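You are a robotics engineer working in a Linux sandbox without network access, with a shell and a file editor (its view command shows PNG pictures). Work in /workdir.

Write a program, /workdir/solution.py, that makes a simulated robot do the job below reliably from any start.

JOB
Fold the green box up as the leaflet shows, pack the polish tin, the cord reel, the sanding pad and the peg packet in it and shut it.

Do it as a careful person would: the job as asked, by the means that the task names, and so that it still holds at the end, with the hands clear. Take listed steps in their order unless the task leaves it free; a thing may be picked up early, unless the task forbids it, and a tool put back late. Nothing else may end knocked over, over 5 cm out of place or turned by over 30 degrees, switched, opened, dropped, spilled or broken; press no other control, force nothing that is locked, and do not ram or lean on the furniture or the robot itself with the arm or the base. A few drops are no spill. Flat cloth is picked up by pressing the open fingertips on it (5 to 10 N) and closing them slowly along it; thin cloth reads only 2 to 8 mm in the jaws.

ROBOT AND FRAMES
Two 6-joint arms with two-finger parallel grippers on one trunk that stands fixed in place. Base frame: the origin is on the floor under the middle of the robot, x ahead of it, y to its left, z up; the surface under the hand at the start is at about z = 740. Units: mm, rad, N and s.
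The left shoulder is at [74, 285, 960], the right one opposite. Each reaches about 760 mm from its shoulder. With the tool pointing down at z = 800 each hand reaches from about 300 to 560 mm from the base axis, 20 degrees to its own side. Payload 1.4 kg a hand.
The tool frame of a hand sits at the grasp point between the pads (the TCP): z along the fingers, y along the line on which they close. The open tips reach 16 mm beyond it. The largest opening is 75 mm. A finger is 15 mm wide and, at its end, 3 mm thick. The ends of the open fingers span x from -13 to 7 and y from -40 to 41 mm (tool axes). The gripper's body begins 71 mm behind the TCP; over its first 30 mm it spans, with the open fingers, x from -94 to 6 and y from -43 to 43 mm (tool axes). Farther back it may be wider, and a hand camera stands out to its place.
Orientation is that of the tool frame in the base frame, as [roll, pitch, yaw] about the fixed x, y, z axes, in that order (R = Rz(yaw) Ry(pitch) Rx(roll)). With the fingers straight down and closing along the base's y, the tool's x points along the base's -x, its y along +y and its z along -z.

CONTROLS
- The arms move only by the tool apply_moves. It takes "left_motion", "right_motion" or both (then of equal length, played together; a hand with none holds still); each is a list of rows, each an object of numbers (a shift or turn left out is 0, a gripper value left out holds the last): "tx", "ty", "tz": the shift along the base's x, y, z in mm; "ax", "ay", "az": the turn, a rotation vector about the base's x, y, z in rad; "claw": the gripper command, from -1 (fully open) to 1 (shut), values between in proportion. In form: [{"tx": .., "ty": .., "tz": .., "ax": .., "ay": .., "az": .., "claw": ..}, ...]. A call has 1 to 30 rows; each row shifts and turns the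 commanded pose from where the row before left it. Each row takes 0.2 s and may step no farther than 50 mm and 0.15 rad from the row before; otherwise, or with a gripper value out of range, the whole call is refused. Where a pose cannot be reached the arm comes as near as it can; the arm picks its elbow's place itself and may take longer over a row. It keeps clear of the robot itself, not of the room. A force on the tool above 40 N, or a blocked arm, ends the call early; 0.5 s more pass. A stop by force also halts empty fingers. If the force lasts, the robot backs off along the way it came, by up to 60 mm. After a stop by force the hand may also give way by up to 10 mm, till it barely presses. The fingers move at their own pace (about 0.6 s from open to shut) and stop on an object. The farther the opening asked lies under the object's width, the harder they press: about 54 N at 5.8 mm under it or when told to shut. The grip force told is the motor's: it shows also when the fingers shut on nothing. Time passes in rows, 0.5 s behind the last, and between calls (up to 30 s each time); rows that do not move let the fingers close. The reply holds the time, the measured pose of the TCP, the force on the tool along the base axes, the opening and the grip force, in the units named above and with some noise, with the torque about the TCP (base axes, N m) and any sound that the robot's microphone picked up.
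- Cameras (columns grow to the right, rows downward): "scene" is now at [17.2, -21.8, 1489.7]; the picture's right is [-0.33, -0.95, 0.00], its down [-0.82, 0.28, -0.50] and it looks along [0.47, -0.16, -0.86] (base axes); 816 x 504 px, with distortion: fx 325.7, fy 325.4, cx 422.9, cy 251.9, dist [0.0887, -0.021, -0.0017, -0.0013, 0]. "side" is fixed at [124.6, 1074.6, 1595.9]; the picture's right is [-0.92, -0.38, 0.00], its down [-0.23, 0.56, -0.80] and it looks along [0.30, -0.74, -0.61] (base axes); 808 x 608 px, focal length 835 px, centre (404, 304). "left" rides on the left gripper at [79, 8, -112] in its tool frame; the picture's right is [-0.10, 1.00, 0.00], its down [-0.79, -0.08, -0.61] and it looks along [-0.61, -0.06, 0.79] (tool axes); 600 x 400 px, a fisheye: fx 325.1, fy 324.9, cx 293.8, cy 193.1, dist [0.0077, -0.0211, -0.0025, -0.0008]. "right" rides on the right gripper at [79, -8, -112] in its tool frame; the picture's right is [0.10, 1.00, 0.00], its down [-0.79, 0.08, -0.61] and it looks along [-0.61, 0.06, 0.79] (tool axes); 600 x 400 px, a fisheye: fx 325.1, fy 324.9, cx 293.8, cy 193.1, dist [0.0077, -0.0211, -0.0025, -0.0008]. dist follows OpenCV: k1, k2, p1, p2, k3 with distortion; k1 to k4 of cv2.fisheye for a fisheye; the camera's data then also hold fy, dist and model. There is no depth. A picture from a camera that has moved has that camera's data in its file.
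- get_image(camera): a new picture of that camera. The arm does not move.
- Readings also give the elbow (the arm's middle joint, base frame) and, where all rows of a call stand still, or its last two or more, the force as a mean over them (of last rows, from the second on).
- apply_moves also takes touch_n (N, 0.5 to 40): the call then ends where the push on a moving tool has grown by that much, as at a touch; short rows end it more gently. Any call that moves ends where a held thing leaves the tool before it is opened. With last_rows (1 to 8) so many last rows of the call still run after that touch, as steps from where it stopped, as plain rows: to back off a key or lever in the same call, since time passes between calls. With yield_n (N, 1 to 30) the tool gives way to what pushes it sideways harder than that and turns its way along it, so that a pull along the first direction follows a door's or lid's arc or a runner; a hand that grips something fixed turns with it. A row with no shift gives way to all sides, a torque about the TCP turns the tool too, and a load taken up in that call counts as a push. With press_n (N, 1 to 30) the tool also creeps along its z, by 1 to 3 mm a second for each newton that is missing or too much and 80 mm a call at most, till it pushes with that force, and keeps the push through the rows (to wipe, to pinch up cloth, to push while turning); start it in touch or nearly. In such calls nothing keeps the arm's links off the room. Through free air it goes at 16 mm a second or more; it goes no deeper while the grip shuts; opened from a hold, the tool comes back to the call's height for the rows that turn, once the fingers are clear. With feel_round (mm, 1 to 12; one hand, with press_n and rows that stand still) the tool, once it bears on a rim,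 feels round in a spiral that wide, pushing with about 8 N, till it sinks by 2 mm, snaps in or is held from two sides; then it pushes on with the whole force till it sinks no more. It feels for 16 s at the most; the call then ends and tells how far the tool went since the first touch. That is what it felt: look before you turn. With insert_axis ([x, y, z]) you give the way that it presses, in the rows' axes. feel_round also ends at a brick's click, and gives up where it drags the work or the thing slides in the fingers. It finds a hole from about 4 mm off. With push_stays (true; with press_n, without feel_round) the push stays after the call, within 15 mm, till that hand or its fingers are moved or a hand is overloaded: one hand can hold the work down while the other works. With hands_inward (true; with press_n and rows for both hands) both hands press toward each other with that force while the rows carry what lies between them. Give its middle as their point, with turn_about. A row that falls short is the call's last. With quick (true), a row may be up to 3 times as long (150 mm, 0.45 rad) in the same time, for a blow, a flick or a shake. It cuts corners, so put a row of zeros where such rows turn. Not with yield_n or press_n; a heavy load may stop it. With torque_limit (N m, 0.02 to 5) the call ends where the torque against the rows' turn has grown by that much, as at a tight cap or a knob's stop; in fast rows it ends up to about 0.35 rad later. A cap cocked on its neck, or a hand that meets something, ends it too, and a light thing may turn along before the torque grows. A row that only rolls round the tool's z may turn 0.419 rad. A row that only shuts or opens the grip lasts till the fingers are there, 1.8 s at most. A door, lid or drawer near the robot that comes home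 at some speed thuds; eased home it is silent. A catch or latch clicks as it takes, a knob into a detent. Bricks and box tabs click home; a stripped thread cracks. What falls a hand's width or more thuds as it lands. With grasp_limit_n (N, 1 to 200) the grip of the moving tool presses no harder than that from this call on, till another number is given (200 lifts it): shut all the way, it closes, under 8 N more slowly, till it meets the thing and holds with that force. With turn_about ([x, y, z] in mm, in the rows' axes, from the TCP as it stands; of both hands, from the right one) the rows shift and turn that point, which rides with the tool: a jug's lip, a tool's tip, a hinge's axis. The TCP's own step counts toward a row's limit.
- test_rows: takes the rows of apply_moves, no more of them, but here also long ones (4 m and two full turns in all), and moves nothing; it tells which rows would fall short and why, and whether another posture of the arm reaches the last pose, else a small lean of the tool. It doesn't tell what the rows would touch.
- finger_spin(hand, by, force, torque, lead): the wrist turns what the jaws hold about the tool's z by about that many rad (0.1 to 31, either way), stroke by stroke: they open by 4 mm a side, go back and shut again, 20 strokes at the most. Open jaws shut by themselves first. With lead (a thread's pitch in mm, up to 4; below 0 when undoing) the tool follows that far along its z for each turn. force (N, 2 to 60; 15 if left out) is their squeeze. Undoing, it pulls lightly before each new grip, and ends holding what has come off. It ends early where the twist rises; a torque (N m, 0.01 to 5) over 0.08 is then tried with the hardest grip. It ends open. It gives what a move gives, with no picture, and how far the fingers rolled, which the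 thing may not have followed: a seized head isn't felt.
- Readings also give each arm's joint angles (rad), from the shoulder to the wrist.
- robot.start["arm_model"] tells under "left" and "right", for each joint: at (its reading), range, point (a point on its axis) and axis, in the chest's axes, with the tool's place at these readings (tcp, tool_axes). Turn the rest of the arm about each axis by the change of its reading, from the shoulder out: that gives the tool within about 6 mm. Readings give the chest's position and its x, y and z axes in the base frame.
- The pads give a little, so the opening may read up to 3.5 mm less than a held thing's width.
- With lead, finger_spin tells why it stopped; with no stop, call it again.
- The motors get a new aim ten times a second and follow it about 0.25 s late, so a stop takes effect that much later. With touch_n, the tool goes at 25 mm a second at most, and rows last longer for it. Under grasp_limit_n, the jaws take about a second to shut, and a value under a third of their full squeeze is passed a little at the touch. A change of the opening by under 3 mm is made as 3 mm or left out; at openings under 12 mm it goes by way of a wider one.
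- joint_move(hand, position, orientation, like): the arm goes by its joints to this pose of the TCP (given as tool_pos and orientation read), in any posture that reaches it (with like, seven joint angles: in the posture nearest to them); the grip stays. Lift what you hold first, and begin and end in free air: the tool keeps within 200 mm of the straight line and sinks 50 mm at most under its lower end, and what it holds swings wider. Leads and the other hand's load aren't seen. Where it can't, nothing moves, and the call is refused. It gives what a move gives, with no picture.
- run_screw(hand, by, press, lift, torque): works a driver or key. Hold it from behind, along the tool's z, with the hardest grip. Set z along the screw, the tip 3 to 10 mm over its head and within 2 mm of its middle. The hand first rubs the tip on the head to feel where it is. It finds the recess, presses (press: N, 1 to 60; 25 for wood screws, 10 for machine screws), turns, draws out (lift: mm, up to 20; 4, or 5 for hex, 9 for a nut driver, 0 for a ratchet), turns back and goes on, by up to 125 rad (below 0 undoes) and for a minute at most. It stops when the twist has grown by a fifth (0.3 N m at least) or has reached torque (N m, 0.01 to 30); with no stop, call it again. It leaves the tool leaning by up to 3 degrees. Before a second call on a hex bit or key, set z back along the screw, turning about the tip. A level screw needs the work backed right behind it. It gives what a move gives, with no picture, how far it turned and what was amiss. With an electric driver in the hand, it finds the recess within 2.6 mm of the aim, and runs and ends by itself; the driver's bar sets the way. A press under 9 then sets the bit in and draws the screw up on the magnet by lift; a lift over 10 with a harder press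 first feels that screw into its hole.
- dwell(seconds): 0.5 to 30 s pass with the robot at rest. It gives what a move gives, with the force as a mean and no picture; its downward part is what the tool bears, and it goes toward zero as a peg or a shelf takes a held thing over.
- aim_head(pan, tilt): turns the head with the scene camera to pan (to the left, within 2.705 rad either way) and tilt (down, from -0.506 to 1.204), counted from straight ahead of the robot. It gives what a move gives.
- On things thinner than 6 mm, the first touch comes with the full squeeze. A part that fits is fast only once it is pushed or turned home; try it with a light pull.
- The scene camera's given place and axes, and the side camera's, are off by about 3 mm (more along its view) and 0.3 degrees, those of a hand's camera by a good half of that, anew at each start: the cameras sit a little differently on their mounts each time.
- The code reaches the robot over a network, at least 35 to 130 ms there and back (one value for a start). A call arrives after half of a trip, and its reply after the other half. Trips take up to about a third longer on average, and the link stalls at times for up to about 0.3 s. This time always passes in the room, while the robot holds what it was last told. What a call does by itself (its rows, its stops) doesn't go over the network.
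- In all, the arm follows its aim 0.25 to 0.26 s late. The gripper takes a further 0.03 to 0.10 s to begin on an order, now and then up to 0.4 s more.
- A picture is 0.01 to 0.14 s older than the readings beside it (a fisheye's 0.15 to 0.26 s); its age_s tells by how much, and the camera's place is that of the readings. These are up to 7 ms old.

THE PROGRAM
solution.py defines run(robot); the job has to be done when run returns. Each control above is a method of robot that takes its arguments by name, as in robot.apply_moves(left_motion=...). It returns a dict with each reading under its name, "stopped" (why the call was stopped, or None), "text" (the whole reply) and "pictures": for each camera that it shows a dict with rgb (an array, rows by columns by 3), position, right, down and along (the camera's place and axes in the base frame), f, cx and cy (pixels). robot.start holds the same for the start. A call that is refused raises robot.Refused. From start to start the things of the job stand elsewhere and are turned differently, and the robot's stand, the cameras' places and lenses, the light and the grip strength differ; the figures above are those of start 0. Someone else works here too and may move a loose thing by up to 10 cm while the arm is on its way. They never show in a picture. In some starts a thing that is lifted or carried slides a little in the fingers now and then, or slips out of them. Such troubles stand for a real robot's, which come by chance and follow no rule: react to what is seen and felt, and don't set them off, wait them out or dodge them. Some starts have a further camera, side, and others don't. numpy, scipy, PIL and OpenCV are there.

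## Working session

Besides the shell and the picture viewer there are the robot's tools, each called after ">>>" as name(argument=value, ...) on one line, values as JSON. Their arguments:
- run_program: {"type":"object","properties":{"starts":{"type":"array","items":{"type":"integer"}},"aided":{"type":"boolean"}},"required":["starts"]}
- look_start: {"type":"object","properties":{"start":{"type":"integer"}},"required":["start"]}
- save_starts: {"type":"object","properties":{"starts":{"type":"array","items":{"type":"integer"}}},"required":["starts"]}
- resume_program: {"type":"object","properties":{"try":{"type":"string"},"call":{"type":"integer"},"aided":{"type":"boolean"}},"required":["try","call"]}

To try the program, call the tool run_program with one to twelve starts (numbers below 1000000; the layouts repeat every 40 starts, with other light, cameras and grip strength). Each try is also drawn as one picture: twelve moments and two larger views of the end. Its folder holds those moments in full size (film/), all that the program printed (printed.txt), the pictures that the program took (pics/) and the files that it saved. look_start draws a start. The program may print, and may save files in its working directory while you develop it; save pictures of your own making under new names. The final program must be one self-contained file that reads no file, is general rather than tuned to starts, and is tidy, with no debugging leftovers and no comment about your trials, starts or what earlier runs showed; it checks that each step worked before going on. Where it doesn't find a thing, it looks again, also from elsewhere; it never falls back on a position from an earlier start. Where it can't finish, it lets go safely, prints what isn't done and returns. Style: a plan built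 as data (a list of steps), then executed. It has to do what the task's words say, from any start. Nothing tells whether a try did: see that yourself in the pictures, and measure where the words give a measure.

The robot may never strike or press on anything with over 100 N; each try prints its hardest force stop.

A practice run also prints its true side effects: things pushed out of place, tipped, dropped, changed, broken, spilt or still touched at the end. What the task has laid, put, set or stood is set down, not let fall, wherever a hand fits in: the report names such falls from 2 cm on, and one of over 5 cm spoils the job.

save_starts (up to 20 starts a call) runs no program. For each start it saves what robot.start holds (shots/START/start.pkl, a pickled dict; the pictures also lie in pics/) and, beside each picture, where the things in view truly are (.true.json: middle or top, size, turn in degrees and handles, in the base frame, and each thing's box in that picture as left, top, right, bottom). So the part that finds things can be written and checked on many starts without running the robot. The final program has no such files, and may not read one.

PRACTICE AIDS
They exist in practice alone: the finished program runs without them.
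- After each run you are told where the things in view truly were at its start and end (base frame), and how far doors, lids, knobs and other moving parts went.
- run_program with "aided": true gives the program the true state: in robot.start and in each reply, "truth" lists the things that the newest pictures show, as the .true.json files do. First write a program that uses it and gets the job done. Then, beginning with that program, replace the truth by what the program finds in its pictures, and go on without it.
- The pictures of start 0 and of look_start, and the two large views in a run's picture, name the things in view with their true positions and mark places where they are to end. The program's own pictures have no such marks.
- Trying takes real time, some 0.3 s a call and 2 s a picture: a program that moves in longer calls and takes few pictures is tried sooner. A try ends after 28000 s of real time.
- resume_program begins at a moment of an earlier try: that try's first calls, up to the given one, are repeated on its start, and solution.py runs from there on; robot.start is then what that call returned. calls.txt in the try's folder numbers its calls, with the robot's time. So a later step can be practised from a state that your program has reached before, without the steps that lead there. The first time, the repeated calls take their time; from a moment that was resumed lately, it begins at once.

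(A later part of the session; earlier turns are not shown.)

>>> run_program(starts=[5,43,50,75,47,56,67,59], aided=true)

```text
start 5: the program ran to its end; ended at 294 s after 220 calls; force stops 2, the hardest at 40 N; side effects: none; picture: runs/086_start5/film.png
truly, at the start (base frame, mm): green box middle [301.0, 270.0, 741.0], turned -10.0 degrees; polish tin middle [435.0, -77.0, 750.0], turned 142.0 degrees; green box inside top [301.0, 272.0, 743.0], turned -10.0 degrees; cord reel middle [338.0, -93.0, 751.0], turned -70.0 degrees; sanding pad middle [286.0, 9.0, 750.0], turned -18.0 degrees; peg packet middle [385.0, -195.0, 750.0], turned 112.0 degrees; green box front wall middle [282.0, 161.0, 741.0], turned to -0.0 degrees (shut 90.0, open 0.0); green box right side middle [410.0, 251.0, 741.0], turned to 0.0 degrees (shut 90.0, open 0.0); green box wall top middle [278.0, 134.0, 741.0], turned to -0.0 degrees (shut 90.0, open 0.0); green box right front ear middle [391.0, 141.0, 741.0], turned to -0.0 degrees (shut 90.0, open 0.0); green box inner wall middle [273.0, 107.0, 741.0], turned to 0.0 degrees (shut 90.0, open 0.0); green box left side middle [192.0, 289.0, 741.0], turned to 0.0 degrees (shut 90.0, open 0.0); green box back wall middle [320.0, 379.0, 741.0], turned to -0.0 degrees (shut 90.0, open 0.0); green box left front ear middle [173.0, 178.0, 741.0], turned to -0.0 degrees (shut 90.0, open 0.0); green box right back ear middle [428.0, 360.0, 741.0], turned to 0.0 degrees (shut 90.0, open 0.0); green box left back ear middle [211.0, 397.0, 741.0], turned to 0.0 degrees (shut 90.0, open 0.0)
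truly, at the end (base frame, mm): green box middle [280.0, 246.0, 741.0], turned -7.0 degrees; polish tin middle [435.0, -77.0, 750.0], turned 142.0 degrees; green box inside top [280.0, 248.0, 743.0], turned -7.0 degrees; cord reel middle [338.0, -93.0, 751.0], turned -70.0 degrees; sanding pad middle [286.0, 9.0, 750.0], turned -18.0 degrees; peg packet middle [385.0, -195.0, 750.0], turned 112.0 degrees; green box lid middle [306.0, 461.0, 742.0], turned to -0.0 degrees (shut 90.0, open 0.0); green box back wall middle [293.0, 356.0, 742.0], turned to 0.0 degrees (shut 90.0, open 0.0); green box left lid wing middle [207.0, 476.0, 742.0], turned to 0.4 degrees (shut 90.0, open 0.0); green box left back ear middle [184.0, 369.0, 742.0], turned to 0.2 degrees (shut 90.0, open 0.0); green box right lid wing middle [405.0, 452.0, 748.0], turned to 21.3 degrees (shut 90.0, open 0.0); green work shorts middle [402.0, -514.0, 768.0], its own corners (two of the hem, then the upper outer ends) [[459.0, -460.0, 741.0], [440.0, -609.0, 741.0], [394.0, -549.0, 764.0], [337.0, -376.0, 742.0]], the middle of its top edge [405.0, -435.0, 766.0], 22% lying open; green box lid flap middle [319.0, 560.0, 748.0], turned to 19.6 degrees (shut 90.0, open 0.0); green box right back ear middle [402.0, 342.0, 748.0], turned to 0.2 degrees (shut 90.0, open 0.0); green box left side middle [170.0, 260.0, 742.0], turned to 0.2 degrees (shut 90.0, open 0.0); green box right side middle [389.0, 232.0, 748.0], turned to 15.3 degrees (shut 90.0, open 0.0)
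truly, parts that move: green box front wall turns from 90 (shut) to 0 (open) degrees: -0 at the start, -0 to 0.4 on the way, 0.1 at the end; green box right side turns from 90 (shut) to 0 (open) degrees: 0 at the start, 0 to 42.9 on the way, 15.3 at the end; green box wall top turns from 90 (shut) to 0 (open) degrees: -0 at the start, -0 to -0 on the way, -0 at the end; green box right front ear turns from 90 (shut) to 0 (open) degrees: -0 at the start, -0 to 0.1 on the way, 0.1 at the end; green box inner wall turns from 90 (shut) to 0 (open) degrees: 0 at the start, 0 to 0 on the way, -0 at the end; green box left side turns from 90 (shut) to 0 (open) degrees: 0 at the start, 0 to 0.2 on the way, 0.2 at the end; green box back wall turns from 90 (shut) to 0 (open) degrees: -0 at the start, -0.3 to 0.3 on the way, 0 at the end; green box left front ear turns from 90 (shut) to 0 (open) degrees: -0 at the start, -0 to -0 on the way, -0 at the end

start 43: the program ran to its end; ended at 352 s after 257 calls; force stops 0; side effects: none; picture: runs/086_start43/film.png
truly, at the start (base frame, mm): green box middle [389.0, 83.0, 741.0], turned 12.0 degrees; polish tin middle [288.0, -312.0, 750.0], turned -24.0 degrees; green box inside top [389.0, 85.0, 743.0], turned 12.0 degrees; cord reel middle [212.0, -73.0, 751.0], turned 159.0 degrees; sanding pad middle [358.0, -189.0, 750.0], turned 105.0 degrees; peg packet middle [473.0, -190.0, 750.0], turned 149.0 degrees; green box left side middle [281.0, 61.0, 741.0], turned to 0.0 degrees (shut 90.0, open 0.0); green box left front ear middle [303.0, -49.0, 741.0], turned to -0.0 degrees (shut 90.0, open 0.0); green box left back ear middle [258.0, 169.0, 741.0], turned to 0.0 degrees (shut 90.0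, open 0.0); green box front wall middle [411.0, -25.0, 741.0], turned to -0.0 degrees (shut 90.0, open 0.0); green box inner wall middle [422.0, -79.0, 741.0], turned to 0.0 degrees (shut 90.0, open 0.0); green box wall top middle [417.0, -52.0, 741.0], turned to -0.0 degrees (shut 90.0, open 0.0); green box back wall middle [366.0, 192.0, 741.0], turned to -0.0 degrees (shut 90.0, open 0.0); green box right side middle [497.0, 106.0, 741.0], turned to 0.0 degrees (shut 90.0, open 0.0); green box left lid wing middle [246.0, 278.0, 741.0], turned to 0.0 degrees (shut 90.0, open 0.0); green box right front ear middle [520.0, -5.0, 741.0], turned to -0.0 degrees (shut 90.0, open 0.0)
truly, at the end (base frame, mm): green box middle [389.0, 81.0, 742.0], turned 11.0 degrees; polish tin middle [288.0, -312.0, 750.0], turned -24.0 degrees; green box inside top [389.0, 83.0, 743.0], turned 11.0 degrees; cord reel middle [212.0, -73.0, 751.0], turned 159.0 degrees; sanding pad middle [358.0, -189.0, 750.0], turned 105.0 degrees; peg packet middle [473.0, -190.0, 750.0], turned 149.0 degrees; green box lid flap middle [333.0, 385.0, 758.0], turned to 56.3 degrees (shut 90.0, open 0.0); green box left lid wing middle [250.0, 279.0, 742.0], turned to 0.4 degrees (shut 90.0, open 0.0); green box lid middle [350.0, 294.0, 741.0], turned to -0.0 degrees (shut 90.0, open 0.0); green box right lid wing middle [448.0, 316.0, 742.0], turned to 1.4 degrees (shut 90.0, open 0.0); green box back wall middle [369.0, 190.0, 741.0], turned to 0.0 degrees (shut 90.0, open 0.0); green box left back ear middle [261.0, 169.0, 742.0], turned to 0.4 degrees (shut 90.0, open 0.0); green box right back ear middle [470.0, 209.0, 759.0], turned to 0.1 degrees (shut 90.0, open 0.0); green work shorts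 middle [402.0, -714.0, 768.0], its own corners (two of the hem, then the upper outer ends) [[459.0, -660.0, 741.0], [440.0, -809.0, 741.0], [394.0, -749.0, 764.0], [337.0, -576.0, 742.0]], the middle of its top edge [405.0, -635.0, 766.0], 22% lying open; green box left side middle [281.0, 61.0, 742.0], turned to 0.3 degrees (shut 90.0, open 0.0); green box inner wall middle [420.0, -81.0, 743.0], turned to -1.0 degrees (shut 90.0, open 0.0)
truly, parts that move: green box left side turns from 90 (shut) to 0 (open) degrees: 0 at the start, 0 to 0.4 on the way, 0.3 at the end; green box left front ear turns from 90 (shut) to 0 (open) degrees: -0 at the start, -0 to 0.2 on the way, 0.2 at the end; green box left back ear turns from 90 (shut) to 0 (open) degrees: 0 at the start, 0 to 0.4 on the way, 0.4 at the end; green box front wall turns from 90 (shut) to 0 (open) degrees: -0 at the start, -0.6 to 0.5 on the way, 0.2 at the end; green box inner wall turns from 90 (shut) to 0 (open) degrees: 0 at the start, -1.6 to 14.9 on the way, -1 at the end; green box wall top turns from 90 (shut) to 0 (open) degrees: -0 at the start, -0 to 18.5 on the way, 4.1 at the end; green box back wall turns from 90 (shut) to 0 (open) degrees: -0 at the start, -0.2 to 0.3 on the way, 0 at the end; green box right side turns from 90 (shut) to 0 (open) degrees: 0 at the start, 0 to 88.2 on the way, 46.4 at the end

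start 50: the program ran to its end; ended at 310 s after 229 calls; force stops 1, the hardest at 40 N; side effects: none; picture: runs/086_start50/film.png
truly, at the start (base frame, mm): green box middle [390.0, 202.0, 741.0], turned 34.0 degrees; polish tin middle [468.0, -122.0, 750.0], turned 16.0 degrees; green box inside top [389.0, 203.0, 743.0], turned 34.0 degrees; cord reel middle [533.0, -21.0, 751.0], turned -89.0 degrees; sanding pad middle [536.0, -206.0, 750.0], turned -151.0 degrees; peg packet middle [385.0, -238.0, 750.0], turned 121.0 degrees; green box left side middle [298.0, 140.0, 741.0], turned to 0.0 degrees (shut 90.0, open 0.0); green box left front ear middle [361.0, 47.0, 741.0], turned to -0.0 degrees (shut 90.0, open 0.0); green box left back ear middle [237.0, 231.0, 741.0], turned to 0.0 degrees (shut 90.0, open 0.0); green box front wall middle [452.0, 110.0, 741.0], turned to -0.0 degrees (shut 90.0, open 0.0); green box wall top middle [467.0, 88.0, 741.0], turned to -0.0 degrees (shut 90.0, open 0.0); green box inner wall middle [482.0, 65.0, 741.0], turned to -0.0 degrees (shut 90.0, open 0.0); green box back wall middle [328.0, 294.0, 741.0], turned to -0.0 degrees (shut 90.0, open 0.0); green work shorts middle [502.0, -614.0, 768.0], its own corners (two of the hem, then the upper outer ends) [[559.0, -560.0, 741.0], [540.0, -709.0, 741.0], [494.0, -649.0, 764.0], [437.0, -476.0, 742.0]], the middle of its top edge [505.0, -535.0, 766.0], 22% lying open; green box left lid wing middle [183.0, 327.0, 741.0], turned to 0.0 degrees (shut 90.0, open 0.0); green box right side middle [481.0, 264.0, 741.0], turned to 0.0 degrees (shut 90.0, open 0.0)
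truly, at the end (base frame, mm): green box middle [381.0, 219.0, 742.0], turned 28.0 degrees; polish tin middle [468.0, -122.0, 750.0], turned 16.0 degrees; green box inside top [380.0, 220.0, 743.0], turned 28.0 degrees; cord reel middle [533.0, -21.0, 751.0], turned -89.0 degrees; sanding pad middle [536.0, -206.0, 750.0], turned -151.0 degrees; peg packet middle [385.0, -238.0, 750.0], turned 121.0 degrees; green box lid middle [280.0, 410.0, 741.0], turned to 0.0 degrees (shut 90.0, open 0.0); green box left lid wing middle [190.0, 366.0, 741.0], turned to -0.0 degrees (shut 90.0, open 0.0); green box lid flap middle [233.0, 500.0, 742.0], turned to 0.3 degrees (shut 90.0, open 0.0); green box right lid wing middle [368.0, 460.0, 742.0], turned to 0.2 degrees (shut 90.0, open 0.0); green box back wall middle [329.0, 317.0, 742.0], turned to -0.1 degrees (shut 90.0, open 0.0); green box left back ear middle [232.0, 265.0, 742.0], turned to 0.1 degrees (shut 90.0, open 0.0); green box right back ear middle [426.0, 367.0, 750.0], turned to 0.3 degrees (shut 90.0, open 0.0); green box left side middle [283.0, 167.0, 742.0], turned to 0.1 degrees (shut 90.0, open 0.0); green box right side middle [478.0, 270.0, 750.0], turned to 19.8 degrees (shut 90.0, open 0.0); green work shorts middle [502.0, -614.0, 768.0], its own corners (two of the hem, then the upper outer ends) [[559.0, -560.0, 741.0], [540.0, -709.0, 741.0], [494.0, -649.0, 764.0], [437.0, -476.0, 742.0]], the middle of its top edge [505.0, -535.0, 766.0], 22% lying open
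truly, parts that move: green box left side turns from 90 (shut) to 0 (open) degrees: 0 at the start, 0 to 0.2 on the way, 0.1 at the end; green box left front ear turns from 90 (shut) to 0 (open) degrees: -0 at the start, -0 to -0 on the way, 0 at the end; green box left back ear turns from 90 (shut) to 0 (open) degrees: 0 at the start, 0 to 0.1 on the way, 0.1 at the end; green box front wall turns from 90 (shut) to 0 (open) degrees: -0 at the start, -1 to 0.5 on the way, 0.4 at the end; green box wall top turns from 90 (shut) to 0 (open) degrees: -0 at the start, -0 to 15.3 on the way, 1.3 at the end; green box inner wall turns from 90 (shut) to 0 (open) degrees: -0 at the start, -0.5 to 15.6 on the way, 1 at the end; green box back wall turns from 90 (shut) to 0 (open) degrees: -0 at the start, -0.3 to 0.2 on the way, -0.1 at the end; green box left lid wing turns from 90 (shut) to 0 (open) degrees: 0 at the start, 0 to 0 on the way, -0 at the end

start 75: the program ran to its end; ended at 454 s after 338 calls; force stops 0; side effects: none; picture: runs/086_start75/film.png
truly, at the start (base frame, mm): green box middle [418.0, 223.0, 741.0], turned -11.0 degrees; polish tin middle [318.0, -3.0, 750.0], turned -22.0 degrees; green box inside top [418.0, 225.0, 743.0], turned -11.0 degrees; cord reel middle [444.0, -160.0, 751.0], turned -72.0 degrees; sanding pad middle [490.0, -70.0, 750.0], turned 8.0 degrees; peg packet middle [400.0, -39.0, 750.0], turned 90.0 degrees; green box left side middle [309.0, 244.0, 741.0], turned to 0.0 degrees (shut 90.0, open 0.0); green box left front ear middle [288.0, 134.0, 741.0], turned to -0.0 degrees (shut 90.0, open 0.0); green box left back ear middle [330.0, 352.0, 741.0], turned to 0.0 degrees (shut 90.0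, open 0.0); green box front wall middle [397.0, 114.0, 741.0], turned to -0.0 degrees (shut 90.0, open 0.0); green box back wall middle [439.0, 332.0, 741.0], turned to -0.0 degrees (shut 90.0, open 0.0); green box wall top middle [391.0, 87.0, 741.0], turned to -0.0 degrees (shut 90.0, open 0.0); green work shorts middle [452.0, -564.0, 768.0], its own corners (two of the hem, then the upper outer ends) [[509.0, -510.0, 741.0], [490.0, -659.0, 741.0], [444.0, -599.0, 764.0], [387.0, -426.0, 742.0]], the middle of its top edge [455.0, -485.0, 766.0], 22% lying open; green box inner wall middle [386.0, 61.0, 741.0], turned to 0.0 degrees (shut 90.0, open 0.0); green box right side middle [526.0, 202.0, 741.0], turned to 0.0 degrees (shut 90.0, open 0.0); green box left lid wing middle [361.0, 458.0, 741.0], turned to 0.0 degrees (shut 90.0, open 0.0)
truly, at the end (base frame, mm): green box middle [388.0, 244.0, 742.0], turned -13.0 degrees; polish tin middle [318.0, -3.0, 750.0], turned -22.0 degrees; green box inside top [389.0, 246.0, 743.0], turned -13.0 degrees; cord reel middle [444.0, -160.0, 751.0], turned -72.0 degrees; sanding pad middle [490.0, -70.0, 750.0], turned 8.0 degrees; peg packet middle [400.0, -39.0, 750.0], turned 90.0 degrees; green box left back ear middle [305.0, 376.0, 742.0], turned to 0.3 degrees (shut 90.0, open 0.0); green box left lid wing middle [339.0, 481.0, 742.0], turned to 0.3 degrees (shut 90.0, open 0.0); green box left side middle [281.0, 269.0, 742.0], turned to 0.3 degrees (shut 90.0, open 0.0); green box back wall middle [413.0, 352.0, 742.0], turned to -0.0 degrees (shut 90.0, open 0.0); green box lid middle [437.0, 455.0, 741.0], turned to 0.0 degrees (shut 90.0, open 0.0); green work shorts middle [452.0, -564.0, 768.0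], its own corners (two of the hem, then the upper outer ends) [[509.0, -510.0, 741.0], [490.0, -659.0, 741.0], [444.0, -599.0, 764.0], [387.0, -426.0, 742.0]], the middle of its top edge [455.0, -485.0, 766.0], 22% lying open; green box lid flap middle [457.0, 544.0, 758.0], turned to 59.2 degrees (shut 90.0, open 0.0); green box right back ear middle [520.0, 327.0, 748.0], turned to 0.0 degrees (shut 90.0, open 0.0); green box right lid wing middle [535.0, 436.0, 742.0], turned to 0.6 degrees (shut 90.0, open 0.0); green box left front ear middle [256.0, 159.0, 742.0], turned to 0.0 degrees (shut 90.0, open 0.0)
truly, parts that move: green box left side turns from 90 (shut) to 0 (open) degrees: 0 at the start, 0 to 0.4 on the way, 0.3 at the end; green box left front ear turns from 90 (shut) to 0 (open) degrees: -0 at the start, -0 to 0.1 on the way, 0 at the end; green box left back ear turns from 90 (shut) to 0 (open) degrees: 0 at the start, 0 to 0.4 on the way, 0.3 at the end; green box front wall turns from 90 (shut) to 0 (open) degrees: -0 at the start, -0.5 to 0.2 on the way, 0 at the end; green box back wall turns from 90 (shut) to 0 (open) degrees: -0 at the start, -0.6 to 0.2 on the way, -0 at the end; green box wall top turns from 90 (shut) to 0 (open) degrees: -0 at the start, -0 to 16.7 on the way, 3.6 at the end; green box inner wall turns from 90 (shut) to 0 (open) degrees: 0 at the start, -0.6 to 19.1 on the way, 4 at the end; green box right side turns from 90 (shut) to 0 (open) degrees: 0 at the start, 0 to 39.8 on the way, 14.8 at the end

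start 47: the program ran to its end; ended at 268 s after 199 calls; force stops 1, the hardest at 40 N; side effects: none; picture: runs/086_start47/film.png
truly, at the start (base frame, mm): green box middle [526.0, 235.0, 741.0], turned 20.0 degrees; polish tin middle [445.0, -45.0, 750.0], turned -152.0 degrees; green box inside top [525.0, 237.0, 743.0], turned 20.0 degrees; cord reel middle [365.0, -15.0, 751.0], turned -171.0 degrees; sanding pad middle [579.0, -74.0, 750.0], turned -37.0 degrees; peg packet middle [649.0, -225.0, 750.0], turned 85.0 degrees; green box left side middle [422.0, 198.0, 741.0], turned to 0.0 degrees (shut 90.0, open 0.0); green box left back ear middle [385.0, 302.0, 741.0], turned to 0.0 degrees (shut 90.0, open 0.0); green box left front ear middle [460.0, 92.0, 741.0], turned to -0.0 degrees (shut 90.0, open 0.0); green work shorts middle [552.0, -564.0, 768.0], its own corners (two of the hem, then the upper outer ends) [[609.0, -509.0, 741.0], [590.0, -659.0, 741.0], [544.0, -598.0, 764.0], [487.0, -426.0, 742.0]], the middle of its top edge [556.0, -485.0, 766.0], 22% lying open; green box back wall middle [489.0, 340.0, 741.0], turned to -0.0 degrees (shut 90.0, open 0.0); green box left lid wing middle [358.0, 408.0, 741.0], turned to 0.0 degrees (shut 90.0, open 0.0); green box front wall middle [563.0, 131.0, 741.0], turned to -0.0 degrees (shut 90.0, open 0.0); green box wall top middle [572.0, 105.0, 741.0], turned to -0.0 degrees (shut 90.0, open 0.0); green box lid middle [453.0, 439.0, 741.0], turned to 0.0 degrees (shut 90.0, open 0.0); green box inner wall middle [581.0, 80.0, 741.0], turned to 0.0 degrees (shut 90.0, open 0.0)
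truly, at the end (base frame, mm): green box middle [516.0, 240.0, 742.0], turned 20.0 degrees; polish tin middle [445.0, -45.0, 750.0], turned -152.0 degrees; green box inside top [515.0, 242.0, 743.0], turned 20.0 degrees; cord reel middle [365.0, -15.0, 751.0], turned -171.0 degrees; sanding pad middle [579.0, -74.0, 750.0], turned -37.0 degrees; peg packet middle [649.0, -225.0, 750.0], turned 85.0 degrees; green box left lid wing middle [346.0, 412.0, 742.0], turned to 0.8 degrees (shut 90.0, open 0.0); green box left back ear middle [376.0, 306.0, 751.0], turned to 0.1 degrees (shut 90.0, open 0.0); green box lid flap middle [410.0, 530.0, 757.0], turned to 54.4 degrees (shut 90.0, open 0.0); green box lid middle [442.0, 443.0, 741.0], turned to 0.0 degrees (shut 90.0, open 0.0); green box back wall middle [478.0, 344.0, 742.0], turned to -0.0 degrees (shut 90.0, open 0.0); green box left side middle [414.0, 203.0, 751.0], turned to 22.9 degrees (shut 90.0, open 0.0); green box right lid wing middle [535.0, 481.0, 742.0], turned to 0.5 degrees (shut 90.0, open 0.0); green work shorts middle [552.0, -564.0, 768.0], its own corners (two of the hem, then the upper outer ends) [[609.0, -509.0, 741.0], [590.0, -659.0, 741.0], [544.0, -598.0, 764.0], [487.0, -426.0, 742.0]], the middle of its top edge [556.0, -485.0, 766.0], 22% lying open; green box right back ear middle [582.0, 382.0, 742.0], turned to 0.3 degrees (shut 90.0, open 0.0); green box left front ear middle [452.0, 97.0, 751.0], turned to 0.1 degrees (shut 90.0, open 0.0)
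truly, parts that move: green box left side turns from 90 (shut) to 0 (open) degrees: 0 at the start, 0 to 59 on the way, 22.9 at the end; green box left back ear turns from 90 (shut) to 0 (open) degrees: 0 at the start, 0 to 0.1 on the way, 0.1 at the end; green box left front ear turns from 90 (shut) to 0 (open) degrees: -0 at the start, -0 to 0.2 on the way, 0.1 at the end; green box back wall turns from 90 (shut) to 0 (open) degrees: -0 at the start, -0.2 to 0.2 on the way, -0 at the end; green box left lid wing turns from 90 (shut) to 0 (open) degrees: 0 at the start, 0 to 0.9 on the way, 0.8 at the end; green box front wall turns from 90 (shut) to 0 (open) degrees: -0 at the start, -0.2 to 0.7 on the way, 0.7 at the end; green box wall top turns from 90 (shut) to 0 (open) degrees: -0 at the start, -0.4 to 1.2 on the way, -0.1 at the end; green box lid turns from 90 (shut) to 0 (open) degrees: 0 at the start, -0.2 to 0.2 on the way, 0 at the end

start 56: the program ran to its end; ended at 353 s after 274 calls; force stops 0; side effects: none; picture: runs/086_start56/film.png
truly, at the start (base frame, mm): green box middle [333.0, 174.0, 741.0], turned -13.0 degrees; polish tin middle [330.0, -79.0, 750.0], turned 138.0 degrees; green box inside top [333.0, 176.0, 743.0], turned -13.0 degrees; cord reel middle [392.0, -190.0, 751.0], turned -136.0 degrees; sanding pad middle [490.0, -65.0, 750.0], turned -12.0 degrees; peg packet middle [615.0, -132.0, 750.0], turned -173.0 degrees; green box front wall middle [307.0, 66.0, 741.0], turned to -0.0 degrees (shut 90.0, open 0.0); green box wall top middle [301.0, 40.0, 741.0], turned to -0.0 degrees (shut 90.0, open 0.0); green box inner wall middle [295.0, 14.0, 741.0], turned to 0.0 degrees (shut 90.0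, open 0.0); green box left side middle [225.0, 200.0, 741.0], turned to 0.0 degrees (shut 90.0, open 0.0); green box left front ear middle [199.0, 91.0, 741.0], turned to -0.0 degrees (shut 90.0, open 0.0); green box right side middle [441.0, 149.0, 741.0], turned to 0.0 degrees (shut 90.0, open 0.0); green box right front ear middle [414.0, 39.0, 741.0], turned to -0.0 degrees (shut 90.0, open 0.0); green box back wall middle [359.0, 282.0, 741.0], turned to -0.0 degrees (shut 90.0, open 0.0); green box left back ear middle [251.0, 307.0, 741.0], turned to 0.0 degrees (shut 90.0, open 0.0); green box right back ear middle [466.0, 256.0, 741.0], turned to 0.0 degrees (shut 90.0, open 0.0)
truly, at the end (base frame, mm): green box middle [299.0, 181.0, 742.0], turned -14.0 degrees; polish tin middle [330.0, -79.0, 750.0], turned 138.0 degrees; green box inside top [299.0, 182.0, 743.0], turned -14.0 degrees; cord reel middle [392.0, -190.0, 751.0], turned -136.0 degrees; sanding pad middle [490.0, -65.0, 750.0], turned -12.0 degrees; peg packet middle [615.0, -132.0, 750.0], turned -173.0 degrees; green box left lid wing middle [255.0, 418.0, 742.0], turned to 0.4 degrees (shut 90.0, open 0.0); green box lid middle [352.0, 390.0, 741.0], turned to 0.0 degrees (shut 90.0, open 0.0); green box lid flap middle [375.0, 480.0, 757.0], turned to 54.1 degrees (shut 90.0, open 0.0); green box left back ear middle [219.0, 315.0, 742.0], turned to 0.2 degrees (shut 90.0, open 0.0); green box back wall middle [326.0, 288.0, 742.0], turned to 0.0 degrees (shut 90.0, open 0.0); green box right lid wing middle [449.0, 369.0, 748.0], turned to 19.7 degrees (shut 90.0, open 0.0); green box right back ear middle [432.0, 261.0, 749.0], turned to 0.3 degrees (shut 90.0, open 0.0); green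 box left side middle [192.0, 208.0, 742.0], turned to 0.2 degrees (shut 90.0, open 0.0); green work shorts middle [452.0, -614.0, 768.0], its own corners (two of the hem, then the upper outer ends) [[509.0, -560.0, 741.0], [490.0, -709.0, 741.0], [444.0, -649.0, 764.0], [387.0, -476.0, 742.0]], the middle of its top edge [455.0, -535.0, 766.0], 22% lying open; green box right side middle [405.0, 154.0, 749.0], turned to 18.9 degrees (shut 90.0, open 0.0)
truly, parts that move: green box front wall turns from 90 (shut) to 0 (open) degrees: -0 at the start, -0.8 to 0.3 on the way, 0.1 at the end; green box wall top turns from 90 (shut) to 0 (open) degrees: -0 at the start, -0 to 19.2 on the way, 4.9 at the end; green box inner wall turns from 90 (shut) to 0 (open) degrees: 0 at the start, -0.4 to 17.2 on the way, 3.2 at the end; green box left side turns from 90 (shut) to 0 (open) degrees: 0 at the start, 0 to 0.2 on the way, 0.2 at the end; green box left front ear turns from 90 (shut) to 0 (open) degrees: -0 at the start, -0 to -0 on the way, 0 at the end; green box right side turns from 90 (shut) to 0 (open) degrees: 0 at the start, 0 to 50.8 on the way, 18.9 at the end; green box right front ear turns from 90 (shut) to 0 (open) degrees: -0 at the start, -0 to -0 on the way, 0 at the end; green box back wall turns from 90 (shut) to 0 (open) degrees: -0 at the start, -0.1 to 0.2 on the way, 0 at the end

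start 67: the program ran to its end; ended at 218 s after 164 calls; force stops 0; side effects: none; picture: runs/086_start67/film.png
truly, at the start (base frame, mm): green box middle [488.0, 97.0, 741.0], turned -153.0 degrees; polish tin middle [382.0, -263.0, 750.0], turned 70.0 degrees; green box inside top [489.0, 96.0, 743.0], turned -153.0 degrees; cord reel middle [390.0, -346.0, 751.0], turned 134.0 degrees; sanding pad middle [380.0, -162.0, 750.0], turned 108.0 degrees; peg packet middle [583.0, -299.0, 750.0], turned -57.0 degrees; green box right front ear middle [339.0, 147.0, 741.0], turned to -0.0 degrees (shut 90.0, open 0.0); green box right side middle [390.0, 47.0, 741.0], turned to 0.0 degrees (shut 90.0, open 0.0); green box right back ear middle [440.0, -51.0, 741.0], turned to 0.0 degrees (shut 90.0, open 0.0); green box front wall middle [438.0, 196.0, 741.0], turned to -0.0 degrees (shut 90.0, open 0.0); green box right lid wing middle [498.0, -144.0, 741.0], turned to 0.0 degrees (shut 90.0, open 0.0); green box wall top middle [425.0, 221.0, 741.0], turned to -0.0 degrees (shut 90.0, open 0.0); green box inner wall middle [413.0, 245.0, 741.0], turned to 0.0 degrees (shut 90.0, open 0.0); green box back wall middle [538.0, -1.0, 741.0], turned to -0.0 degrees (shut 90.0, open 0.0); green box lid middle [586.0, -95.0, 741.0], turned to 0.0 degrees (shut 90.0, open 0.0); green box left front ear middle [535.0, 248.0, 741.0], turned to -0.0 degrees (shut 90.0, open 0.0)
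truly, at the end (base frame, mm): green box middle [470.0, 104.0, 741.0], turned -150.0 degrees; polish tin middle [382.0, -263.0, 750.0], turned 70.0 degrees; green box inside top [471.0, 102.0, 743.0], turned -150.0 degrees; cord reel middle [390.0, -346.0, 751.0], turned 134.0 degrees; sanding pad middle [380.0, -162.0, 750.0], turned 108.0 degrees; peg packet middle [583.0, -299.0, 750.0], turned -57.0 degrees; green box inner wall middle [388.0, 247.0, 742.0], turned to -0.0 degrees (shut 90.0, open 0.0); green box wall top middle [401.0, 223.0, 742.0], turned to -0.0 degrees (shut 90.0, open 0.0); green box right front ear middle [326.0, 150.0, 760.0], turned to 0.0 degrees (shut 90.0, open 0.0); green box front wall middle [415.0, 200.0, 742.0], turned to 0.2 degrees (shut 90.0, open 0.0); green box left front ear middle [508.0, 255.0, 752.0], turned to 0.2 degrees (shut 90.0, open 0.0); green box right lid wing middle [493.0, -137.0, 742.0], turned to 0.1 degrees (shut 90.0, open 0.0); green box right side middle [382.0, 53.0, 761.0], turned to 52.1 degrees (shut 90.0, open 0.0); green work shorts middle [552.0, -714.0, 768.0], its own corners (two of the hem, then the upper outer ends) [[609.0, -660.0, 741.0], [590.0, -809.0, 741.0], [544.0, -749.0, 764.0], [487.0, -576.0, 742.0]], the middle of its top edge [555.0, -635.0, 766.0], 22% lying open; green box left side middle [564.0, 158.0, 752.0], turned to 26.5 degrees (shut 90.0, open 0.0)
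truly, parts that move: green box right front ear turns from 90 (shut) to 0 (open) degrees: -0 at the start, -0 to -0 on the way, 0 at the end; green box right side turns from 90 (shut) to 0 (open) degrees: 0 at the start, 0 to 102.5 on the way, 52.1 at the end; green box right back ear turns from 90 (shut) to 0 (open) degrees: 0 at the start, 0 to 0 on the way, -0 at the end; green box front wall turns from 90 (shut) to 0 (open) degrees: -0 at the start, -0 to 0.7 on the way, 0.2 at the end; green box right lid wing turns from 90 (shut) to 0 (open) degrees: 0 at the start, 0 to 0.1 on the way, 0.1 at the end; green box wall top turns from 90 (shut) to 0 (open) degrees: -0 at the start, -0 to -0 on the way, -0 at the end; green box inner wall turns from 90 (shut) to 0 (open) degrees: 0 at the start, 0 to 0 on the way, -0 at the end; green box back wall turns from 90 (shut) to 0 (open) degrees: -0 at the start, -0 to 0.1 on the way, 0 at the end

start 59: the program ran to its end; ended at 285 s after 219 calls; force stops 4, the hardest at 40 N; side effects: none; picture: runs/086_start59/film.png
truly, at the start (base frame, mm): green box middle [510.0, 169.0, 741.0], turned 41.0 degrees; polish tin middle [374.0, -257.0, 750.0], turned 79.0 degrees; green box inside top [508.0, 170.0, 743.0], turned 41.0 degrees; cord reel middle [411.0, -99.0, 751.0], turned 162.0 degrees; sanding pad middle [503.0, -72.0, 750.0], turned -147.0 degrees; peg packet middle [644.0, -217.0, 750.0], turned 66.0 degrees; green box left back ear middle [354.0, 178.0, 741.0], turned to 0.0 degrees (shut 90.0, open 0.0); green box left side middle [427.0, 95.0, 741.0], turned to 0.0 degrees (shut 90.0, open 0.0); green box left lid wing middle [289.0, 266.0, 741.0], turned to 0.0 degrees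 (shut 90.0, open 0.0); green box back wall middle [436.0, 252.0, 741.0], turned to -0.0 degrees (shut 90.0, open 0.0); green box lid middle [366.0, 331.0, 741.0], turned to -0.0 degrees (shut 90.0, open 0.0); green box left front ear middle [501.0, 11.0, 741.0], turned to -0.0 degrees (shut 90.0, open 0.0); green box lid flap middle [299.0, 406.0, 741.0], turned to 0.0 degrees (shut 90.0, open 0.0); green box front wall middle [583.0, 86.0, 741.0], turned to -0.0 degrees (shut 90.0, open 0.0); green box right back ear middle [519.0, 324.0, 741.0], turned to 0.0 degrees (shut 90.0, open 0.0); green box right lid wing middle [440.0, 400.0, 741.0], turned to 0.0 degrees (shut 90.0, open 0.0)
truly, at the end (base frame, mm): green box middle [490.0, 173.0, 742.0], turned 46.0 degrees; polish tin middle [374.0, -257.0, 750.0], turned 79.0 degrees; green box inside top [489.0, 174.0, 743.0], turned 46.0 degrees; cord reel middle [411.0, -99.0, 751.0], turned 162.0 degrees; sanding pad middle [503.0, -72.0, 750.0], turned -147.0 degrees; peg packet middle [644.0, -217.0, 750.0], turned 66.0 degrees; green box lid flap middle [261.0, 392.0, 742.0], turned to 0.2 degrees (shut 90.0, open 0.0); green box lid middle [334.0, 322.0, 741.0], turned to 0.0 degrees (shut 90.0, open 0.0); green box right lid wing middle [400.0, 397.0, 748.0], turned to 19.8 degrees (shut 90.0, open 0.0); green box left lid wing middle [262.0, 252.0, 742.0], turned to 0.3 degrees (shut 90.0, open 0.0); green box right back ear middle [481.0, 324.0, 759.0], turned to 0.1 degrees (shut 90.0, open 0.0); green box back wall middle [410.0, 250.0, 742.0], turned to -0.0 degrees (shut 90.0, open 0.0); green box left back ear middle [336.0, 171.0, 752.0], turned to 0.1 degrees (shut 90.0, open 0.0); green box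 right side middle [561.0, 248.0, 759.0], turned to 47.1 degrees (shut 90.0, open 0.0); green box left side middle [416.0, 95.0, 752.0], turned to 25.1 degrees (shut 90.0, open 0.0); green work shorts middle [552.0, -664.0, 768.0], its own corners (two of the hem, then the upper outer ends) [[609.0, -610.0, 741.0], [590.0, -759.0, 741.0], [544.0, -699.0, 764.0], [487.0, -526.0, 742.0]], the middle of its top edge [555.0, -585.0, 766.0], 22% lying open
truly, parts that move: green box left back ear turns from 90 (shut) to 0 (open) degrees: 0 at the start, 0 to 0.2 on the way, 0.1 at the end; green box left side turns from 90 (shut) to 0 (open) degrees: 0 at the start, 0 to 61.6 on the way, 25.1 at the end; green box left lid wing turns from 90 (shut) to 0 (open) degrees: 0 at the start, 0 to 0.3 on the way, 0.3 at the end; green box back wall turns from 90 (shut) to 0 (open) degrees: -0 at the start, -0.1 to 0.3 on the way, -0 at the end; green box lid turns from 90 (shut) to 0 (open) degrees: -0 at the start, -0.3 to 0.1 on the way, 0 at the end; green box left front ear turns from 90 (shut) to 0 (open) degrees: -0 at the start, -0 to 0.4 on the way, 0.3 at the end; green box lid flap turns from 90 (shut) to 0 (open) degrees: 0 at the start, 0 to 0.2 on the way, 0.2 at the end; green box front wall turns from 90 (shut) to 0 (open) degrees: -0 at the start, -0 to 0.4 on the way, 0.1 at the end
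```

```bash
cd /workdir && for d in runs/086_*; do echo "-- $d"; grep -E "FLAP|TEXT|TROUBLE|CRASH|Error" $d/out.txt | cut -c1-260; done
```

```text
-- runs/086_start43
[105] FLAP inner wall r 8 BAD the flap has not com 71s s62m5 r54/12+11 (1+-1)| s64m5 r51/15+13 (1+-1)| s64m6 r52/16+13 (1+-1)| s64m7 r48/15+15 (2+-2)| s65m6 r48/15+14 (2+-2)| s65m6 r50/17+13 (3+-1)| s66m7 r52/18+12 (4+-1)|
[156] FLAP far side l 0 OK 60s s68m-3 r62/26 (7)| s68m-2 r57/41 (17)| s65m-2 r50/49 (22)| s60m-0 r46/54 (25)| s56m-1 r40/54 (27)| s56m-2 r28/83 F2/88
[216] FLAP far wing l 0 BAD the flap has not com 74s s62m1 r7/1 F0/1 (1)| s50m13 r0/1 (1)| s40m19 (1)| s67m-2 r32/1 (1)| s70m-3 r35/2 (2)| s48m6 r0/1 (1)| s56m4 r6/1 F0/1 (1)|
[253] FLAP tuck l 0 OK 39s s64m0 r57/30 (10)| s66m-1 r52/49 (22)| s62m0 r44/60 (29)| s54m2 r17/111 F2/89
-- runs/086_start47
[60]   TEXT stopped in row 10 (left hand): the arm was blocked (hand on something outside)
[65]   TEXT stopped in row 1 (left hand): the arm was blocked (hand on something outside)
[68]   TEXT stopped in row 1 (left hand): the arm was blocked (hand on something outside)
[73]   TEXT stopped in row 5 (left hand): the arm was blocked (hand on something outside)
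[74]   TEXT stopped in row 8 (left hand): the arm was blocked (hand on something outside)
[75]   TEXT stopped in row 8 (left hand): the arm was blocked (hand on something outside)
[76] FLAP inner wall l 28 BAD stopped in row 8 (le 32s s64m1 r47/0+0 (0+0)| s52m5 r49/-0+0 (-0+0)| s0m40
[110]   TEXT stopped in row 2 (left hand): the force on the tool passed its limit at 40 N (the readings are from after the stop)
[135] FLAP near side l 28 BAD the flap has not com 71s s66m6 r38/3 F0/3 (3)| s69m5 r58/37 (14)| s69m4 r54/48 (21)| s62m8 r47/54 (26)| s58m10 r41/55 (28)| s54m11 r39/59 (30)| s50m12 (30)|
[195] FLAP tuck l 0 OK 71s s60m2 r58/29 (9)| s62m2 r46/44 (20)| s58m1 r36/51 (26)| s54m2 r31/58 F25/43 (29)| s54m2 r31/59 F16/67 (32)| s43m3 (32)| s54m4 r18/104 F2/88
-- runs/086_start5
[67]   TEXT stopped in row 10 (left hand): the force on the tool passed its limit at 40 N (the readings are from after the stop)
[86]   TEXT stopped in row 5 (left hand): the force on the tool passed its limit at 40 N (the readings are from after the stop)
[100] FLAP far side l 0 BAD the flap has not com 61s s65m-3 r49/6 (6)| s65m-3 r57/15 (15)| s60m-1 r45/39 (19)| s56m-1 r43/43 (19)| s43m3 (20)| s44m8 (19)| s44m14 (15)|
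[158] FLAP far wing l 0 BAD the flap has not com 69s s64m-4 r52/28 (10)| s60m-4 r44/40 (20)| s50m-3 r35/47 (21)| s48m-3 r35/50 (24)| s50m-4 r34/52 (25)| s46m-3 r34/54 (26)| s51m-4 r34/53 (27)|
[216] FLAP tuck l 0 BAD the flap has not com 66s s58m2 r47/8 (8)| s56m3 r41/36 (17)| s56m5 r35/45 (20)| s49m4 r35/48 (22)| s52m3 r34/50 (24)| s56m4 r34/48 (24)| s50m4 r33/54 (26)|
-- runs/086_start50
[103] FLAP inner wall l 0 BAD the flap has not com 70s s64m1 r62/13+12 (1+-0)| s63m3 r50/15+14 (2+-0)| s53m3 r49/13+14 (2+0)| s50m5 (1+1)| s57m8 r4/0+1 F0/0+1 (1+0)| s54m8 r48/12+16 (1+1)| s51m9 (1+1)|
[161] FLAP far side l 0 BAD the flap has not com 68s s66m-2 r64/25 (7)| s66m-1 r54/38 (16)| s58m2 r44/41 (19)| s52m2 r43/46 (22)| s54m1 r42/48 (23)| s54m1 r41/50 (24)| s57m2 r41/51 (25)|
[210]   TEXT stopped in row 2 (left hand): the force on the tool passed its limit at 40 N (the readings are from after the stop)
[225] FLAP far wing l 28 BAD the flap has not com 76s s59m-0 r35/0 (0)| s62m-1 r23/0 F0/0 (0)| s72m-1 r20/0 F0/0 (0)| s48m10 r2/0 F0/0 (0)| s57m7 r14/0 F0/0 (0)| s43m13 (0)| s54m0 r0/0 (0)|
-- runs/086_start56
[105] FLAP inner wall l 0 BAD the flap has not com 66s s66m1 r62/13+13 (1+-0)| s66m-0 r52/17+14 (3+0)| s64m1 r55/19+16 (4+1)| s65m-1 r48/19+17 (4+2)| s59m1 r48/18+17 (4+3)| s59m0 r49/17+16 (6+3)| s60m-0 r48/17+17 (4+3)|
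[163] FLAP far side l 0 BAD the flap has not com 63s s67m-1 r62/26 (8)| s65m1 r55/41 (16)| s61m0 r50/47 (21)| s56m1 r42/49 (23)| s59m-2 r42/48 (23)| s55m-1 r41/51 (24)| s57m-2 r42/49 (24)|
[221] FLAP far wing l 0 BAD the flap has not com 66s s62m-3 r59/29 (9)| s60m-1 r45/43 (20)| s54m1 r35/48 (26)| s52m1 r34/53 (26)| s56m-1 r36/47 (27)| s54m-0 r36/47 (27)| s52m1 r35/50 (26)|
[270] FLAP tuck l 0 OK 53s s64m-1 r60/31 (10)| s64m-2 r53/50 (22)| s61m-2 r44/63 (30)| s57m-3 r34/96 (46)| s33m-1 (46)| s56m1 r18/102 F2/88
-- runs/086_start59
[80]   TEXT stopped in row 10 (left hand): the arm was blocked (hand on something outside)
[97] FLAP far side l 16 OK 60s s69m-4 r44/3 (3)| s73m-6 r60/38 (15)| s69m-4 r55/49 (21)| s66m-3 r38/54 (26)| s63m-3 r44/62 (30)| s61m-3 r32/88 F2/88
[108]   TEXT stopped in row 2 (left hand): the force on the tool passed its limit at 40 N (the readings are from after the stop)
[116]   TEXT stopped in row 4 (left hand): the force on the tool passed its limit at 40 N (the readings are from after the stop)
[138]   TEXT stopped in row 3 (left hand): the force on the tool passed its limit at 40 N (the readings are from after the stop)
[146]   TEXT stopped in row 2 (left hand): the force on the tool passed its limit at 40 N (the readings are from after the stop)
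[157] FLAP near side l 8 BAD the flap has not com 71s s64m5 r58/25 (7)| s60m8 r45/36 (15)| s64m2 r43/45 (21)| s63m3 r49/56 (26)| s58m7 r40/58 (29)| s49m6 (29)| s59m8 r40/62 (31)|
[215] FLAP far wing l 0 BAD the flap has not com 66s s60m0 r56/29 (9)| s58m2 r43/42 (19)| s51m3 r36/47 (22)| s46m4 r34/52 (24)| s56m3 r36/44 (24)| s52m5 r36/45 (24)| s45m6 r34/53 (26)|
-- runs/086_start67
[104] FLAP far side l 8 OK 67s s67m1 r62/24 (6)| s67m3 r54/38 (15)| s67m3 r54/48 (21)| s67m3 r53/54 (25)| s65m3 r44/54 (28)| s60m4 r43/63 (31)| s62m5 r23/102 F2/90
[160] FLAP near side l 16 BAD the flap has not com 67s s69m-3 r50/2 (2)| s69m-2 r58/37 (14)| s64m-0 r44/42 (20)| s59m0 r43/48 (22)| s55m1 r42/52 (24)| s51m2 (24)| s61m2 r41/53 (26)|
-- runs/086_start75
[105] FLAP inner wall l 0 BAD the flap has not com 66s s67m1 r59/12+12 (1+-1)| s66m2 r56/16+14 (2+-0)| s66m2 r48/14+16 (3+1)| s59m3 r49/17+18 (3+2)| s60m2 r48/15+19 (3+3)| s62m1 r48/14+18 (3+3)| s55m3 r49/16+18 (4+4)|
[159] FLAP far side l 0 BAD the flap has not com 63s s66m-1 r58/24 (7)| s61m1 r44/34 (12)| s54m2 r44/39 (15)| s56m1 r44/40 (16)| s50m3 (16)| s54m7 r44/37 (17)| s51m9 (17)|
[231] FLAP far wing l 16 BAD the flap has not com 88s s62m-2 r15/0 F0/0 (0)| s70m-4 r15/0 F0/0 (0)| s53m6 r12/0 F0/0 (0)| s55m5 r7/0 F0/0 (0)| s52m8 r6/0 F0/1 (1)| s56m4 r14/0 F0/0 (0)| s57m4 r15/0 F0/0 (0)|
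[297] FLAP near wing l 16 BAD the flap has not com 82s s64m6 r30/0 F0/0 (0)| s50m14 r1/0 (0)| s56m10 r15/0 F0/0 (0)| s53m11 r3/0 F0/0 (0)| s59m9 r19/0 F0/0 (0)| s59m8 r0/0 (0)| s58m9 r0/0 (0)|
[334] FLAP tuck l 8 OK 41s s63m-1 r56/30 (9)| s63m-2 r46/46 (21)| s58m-0 r39/56 (28)| s52m-1 r3/114 F3/90
```

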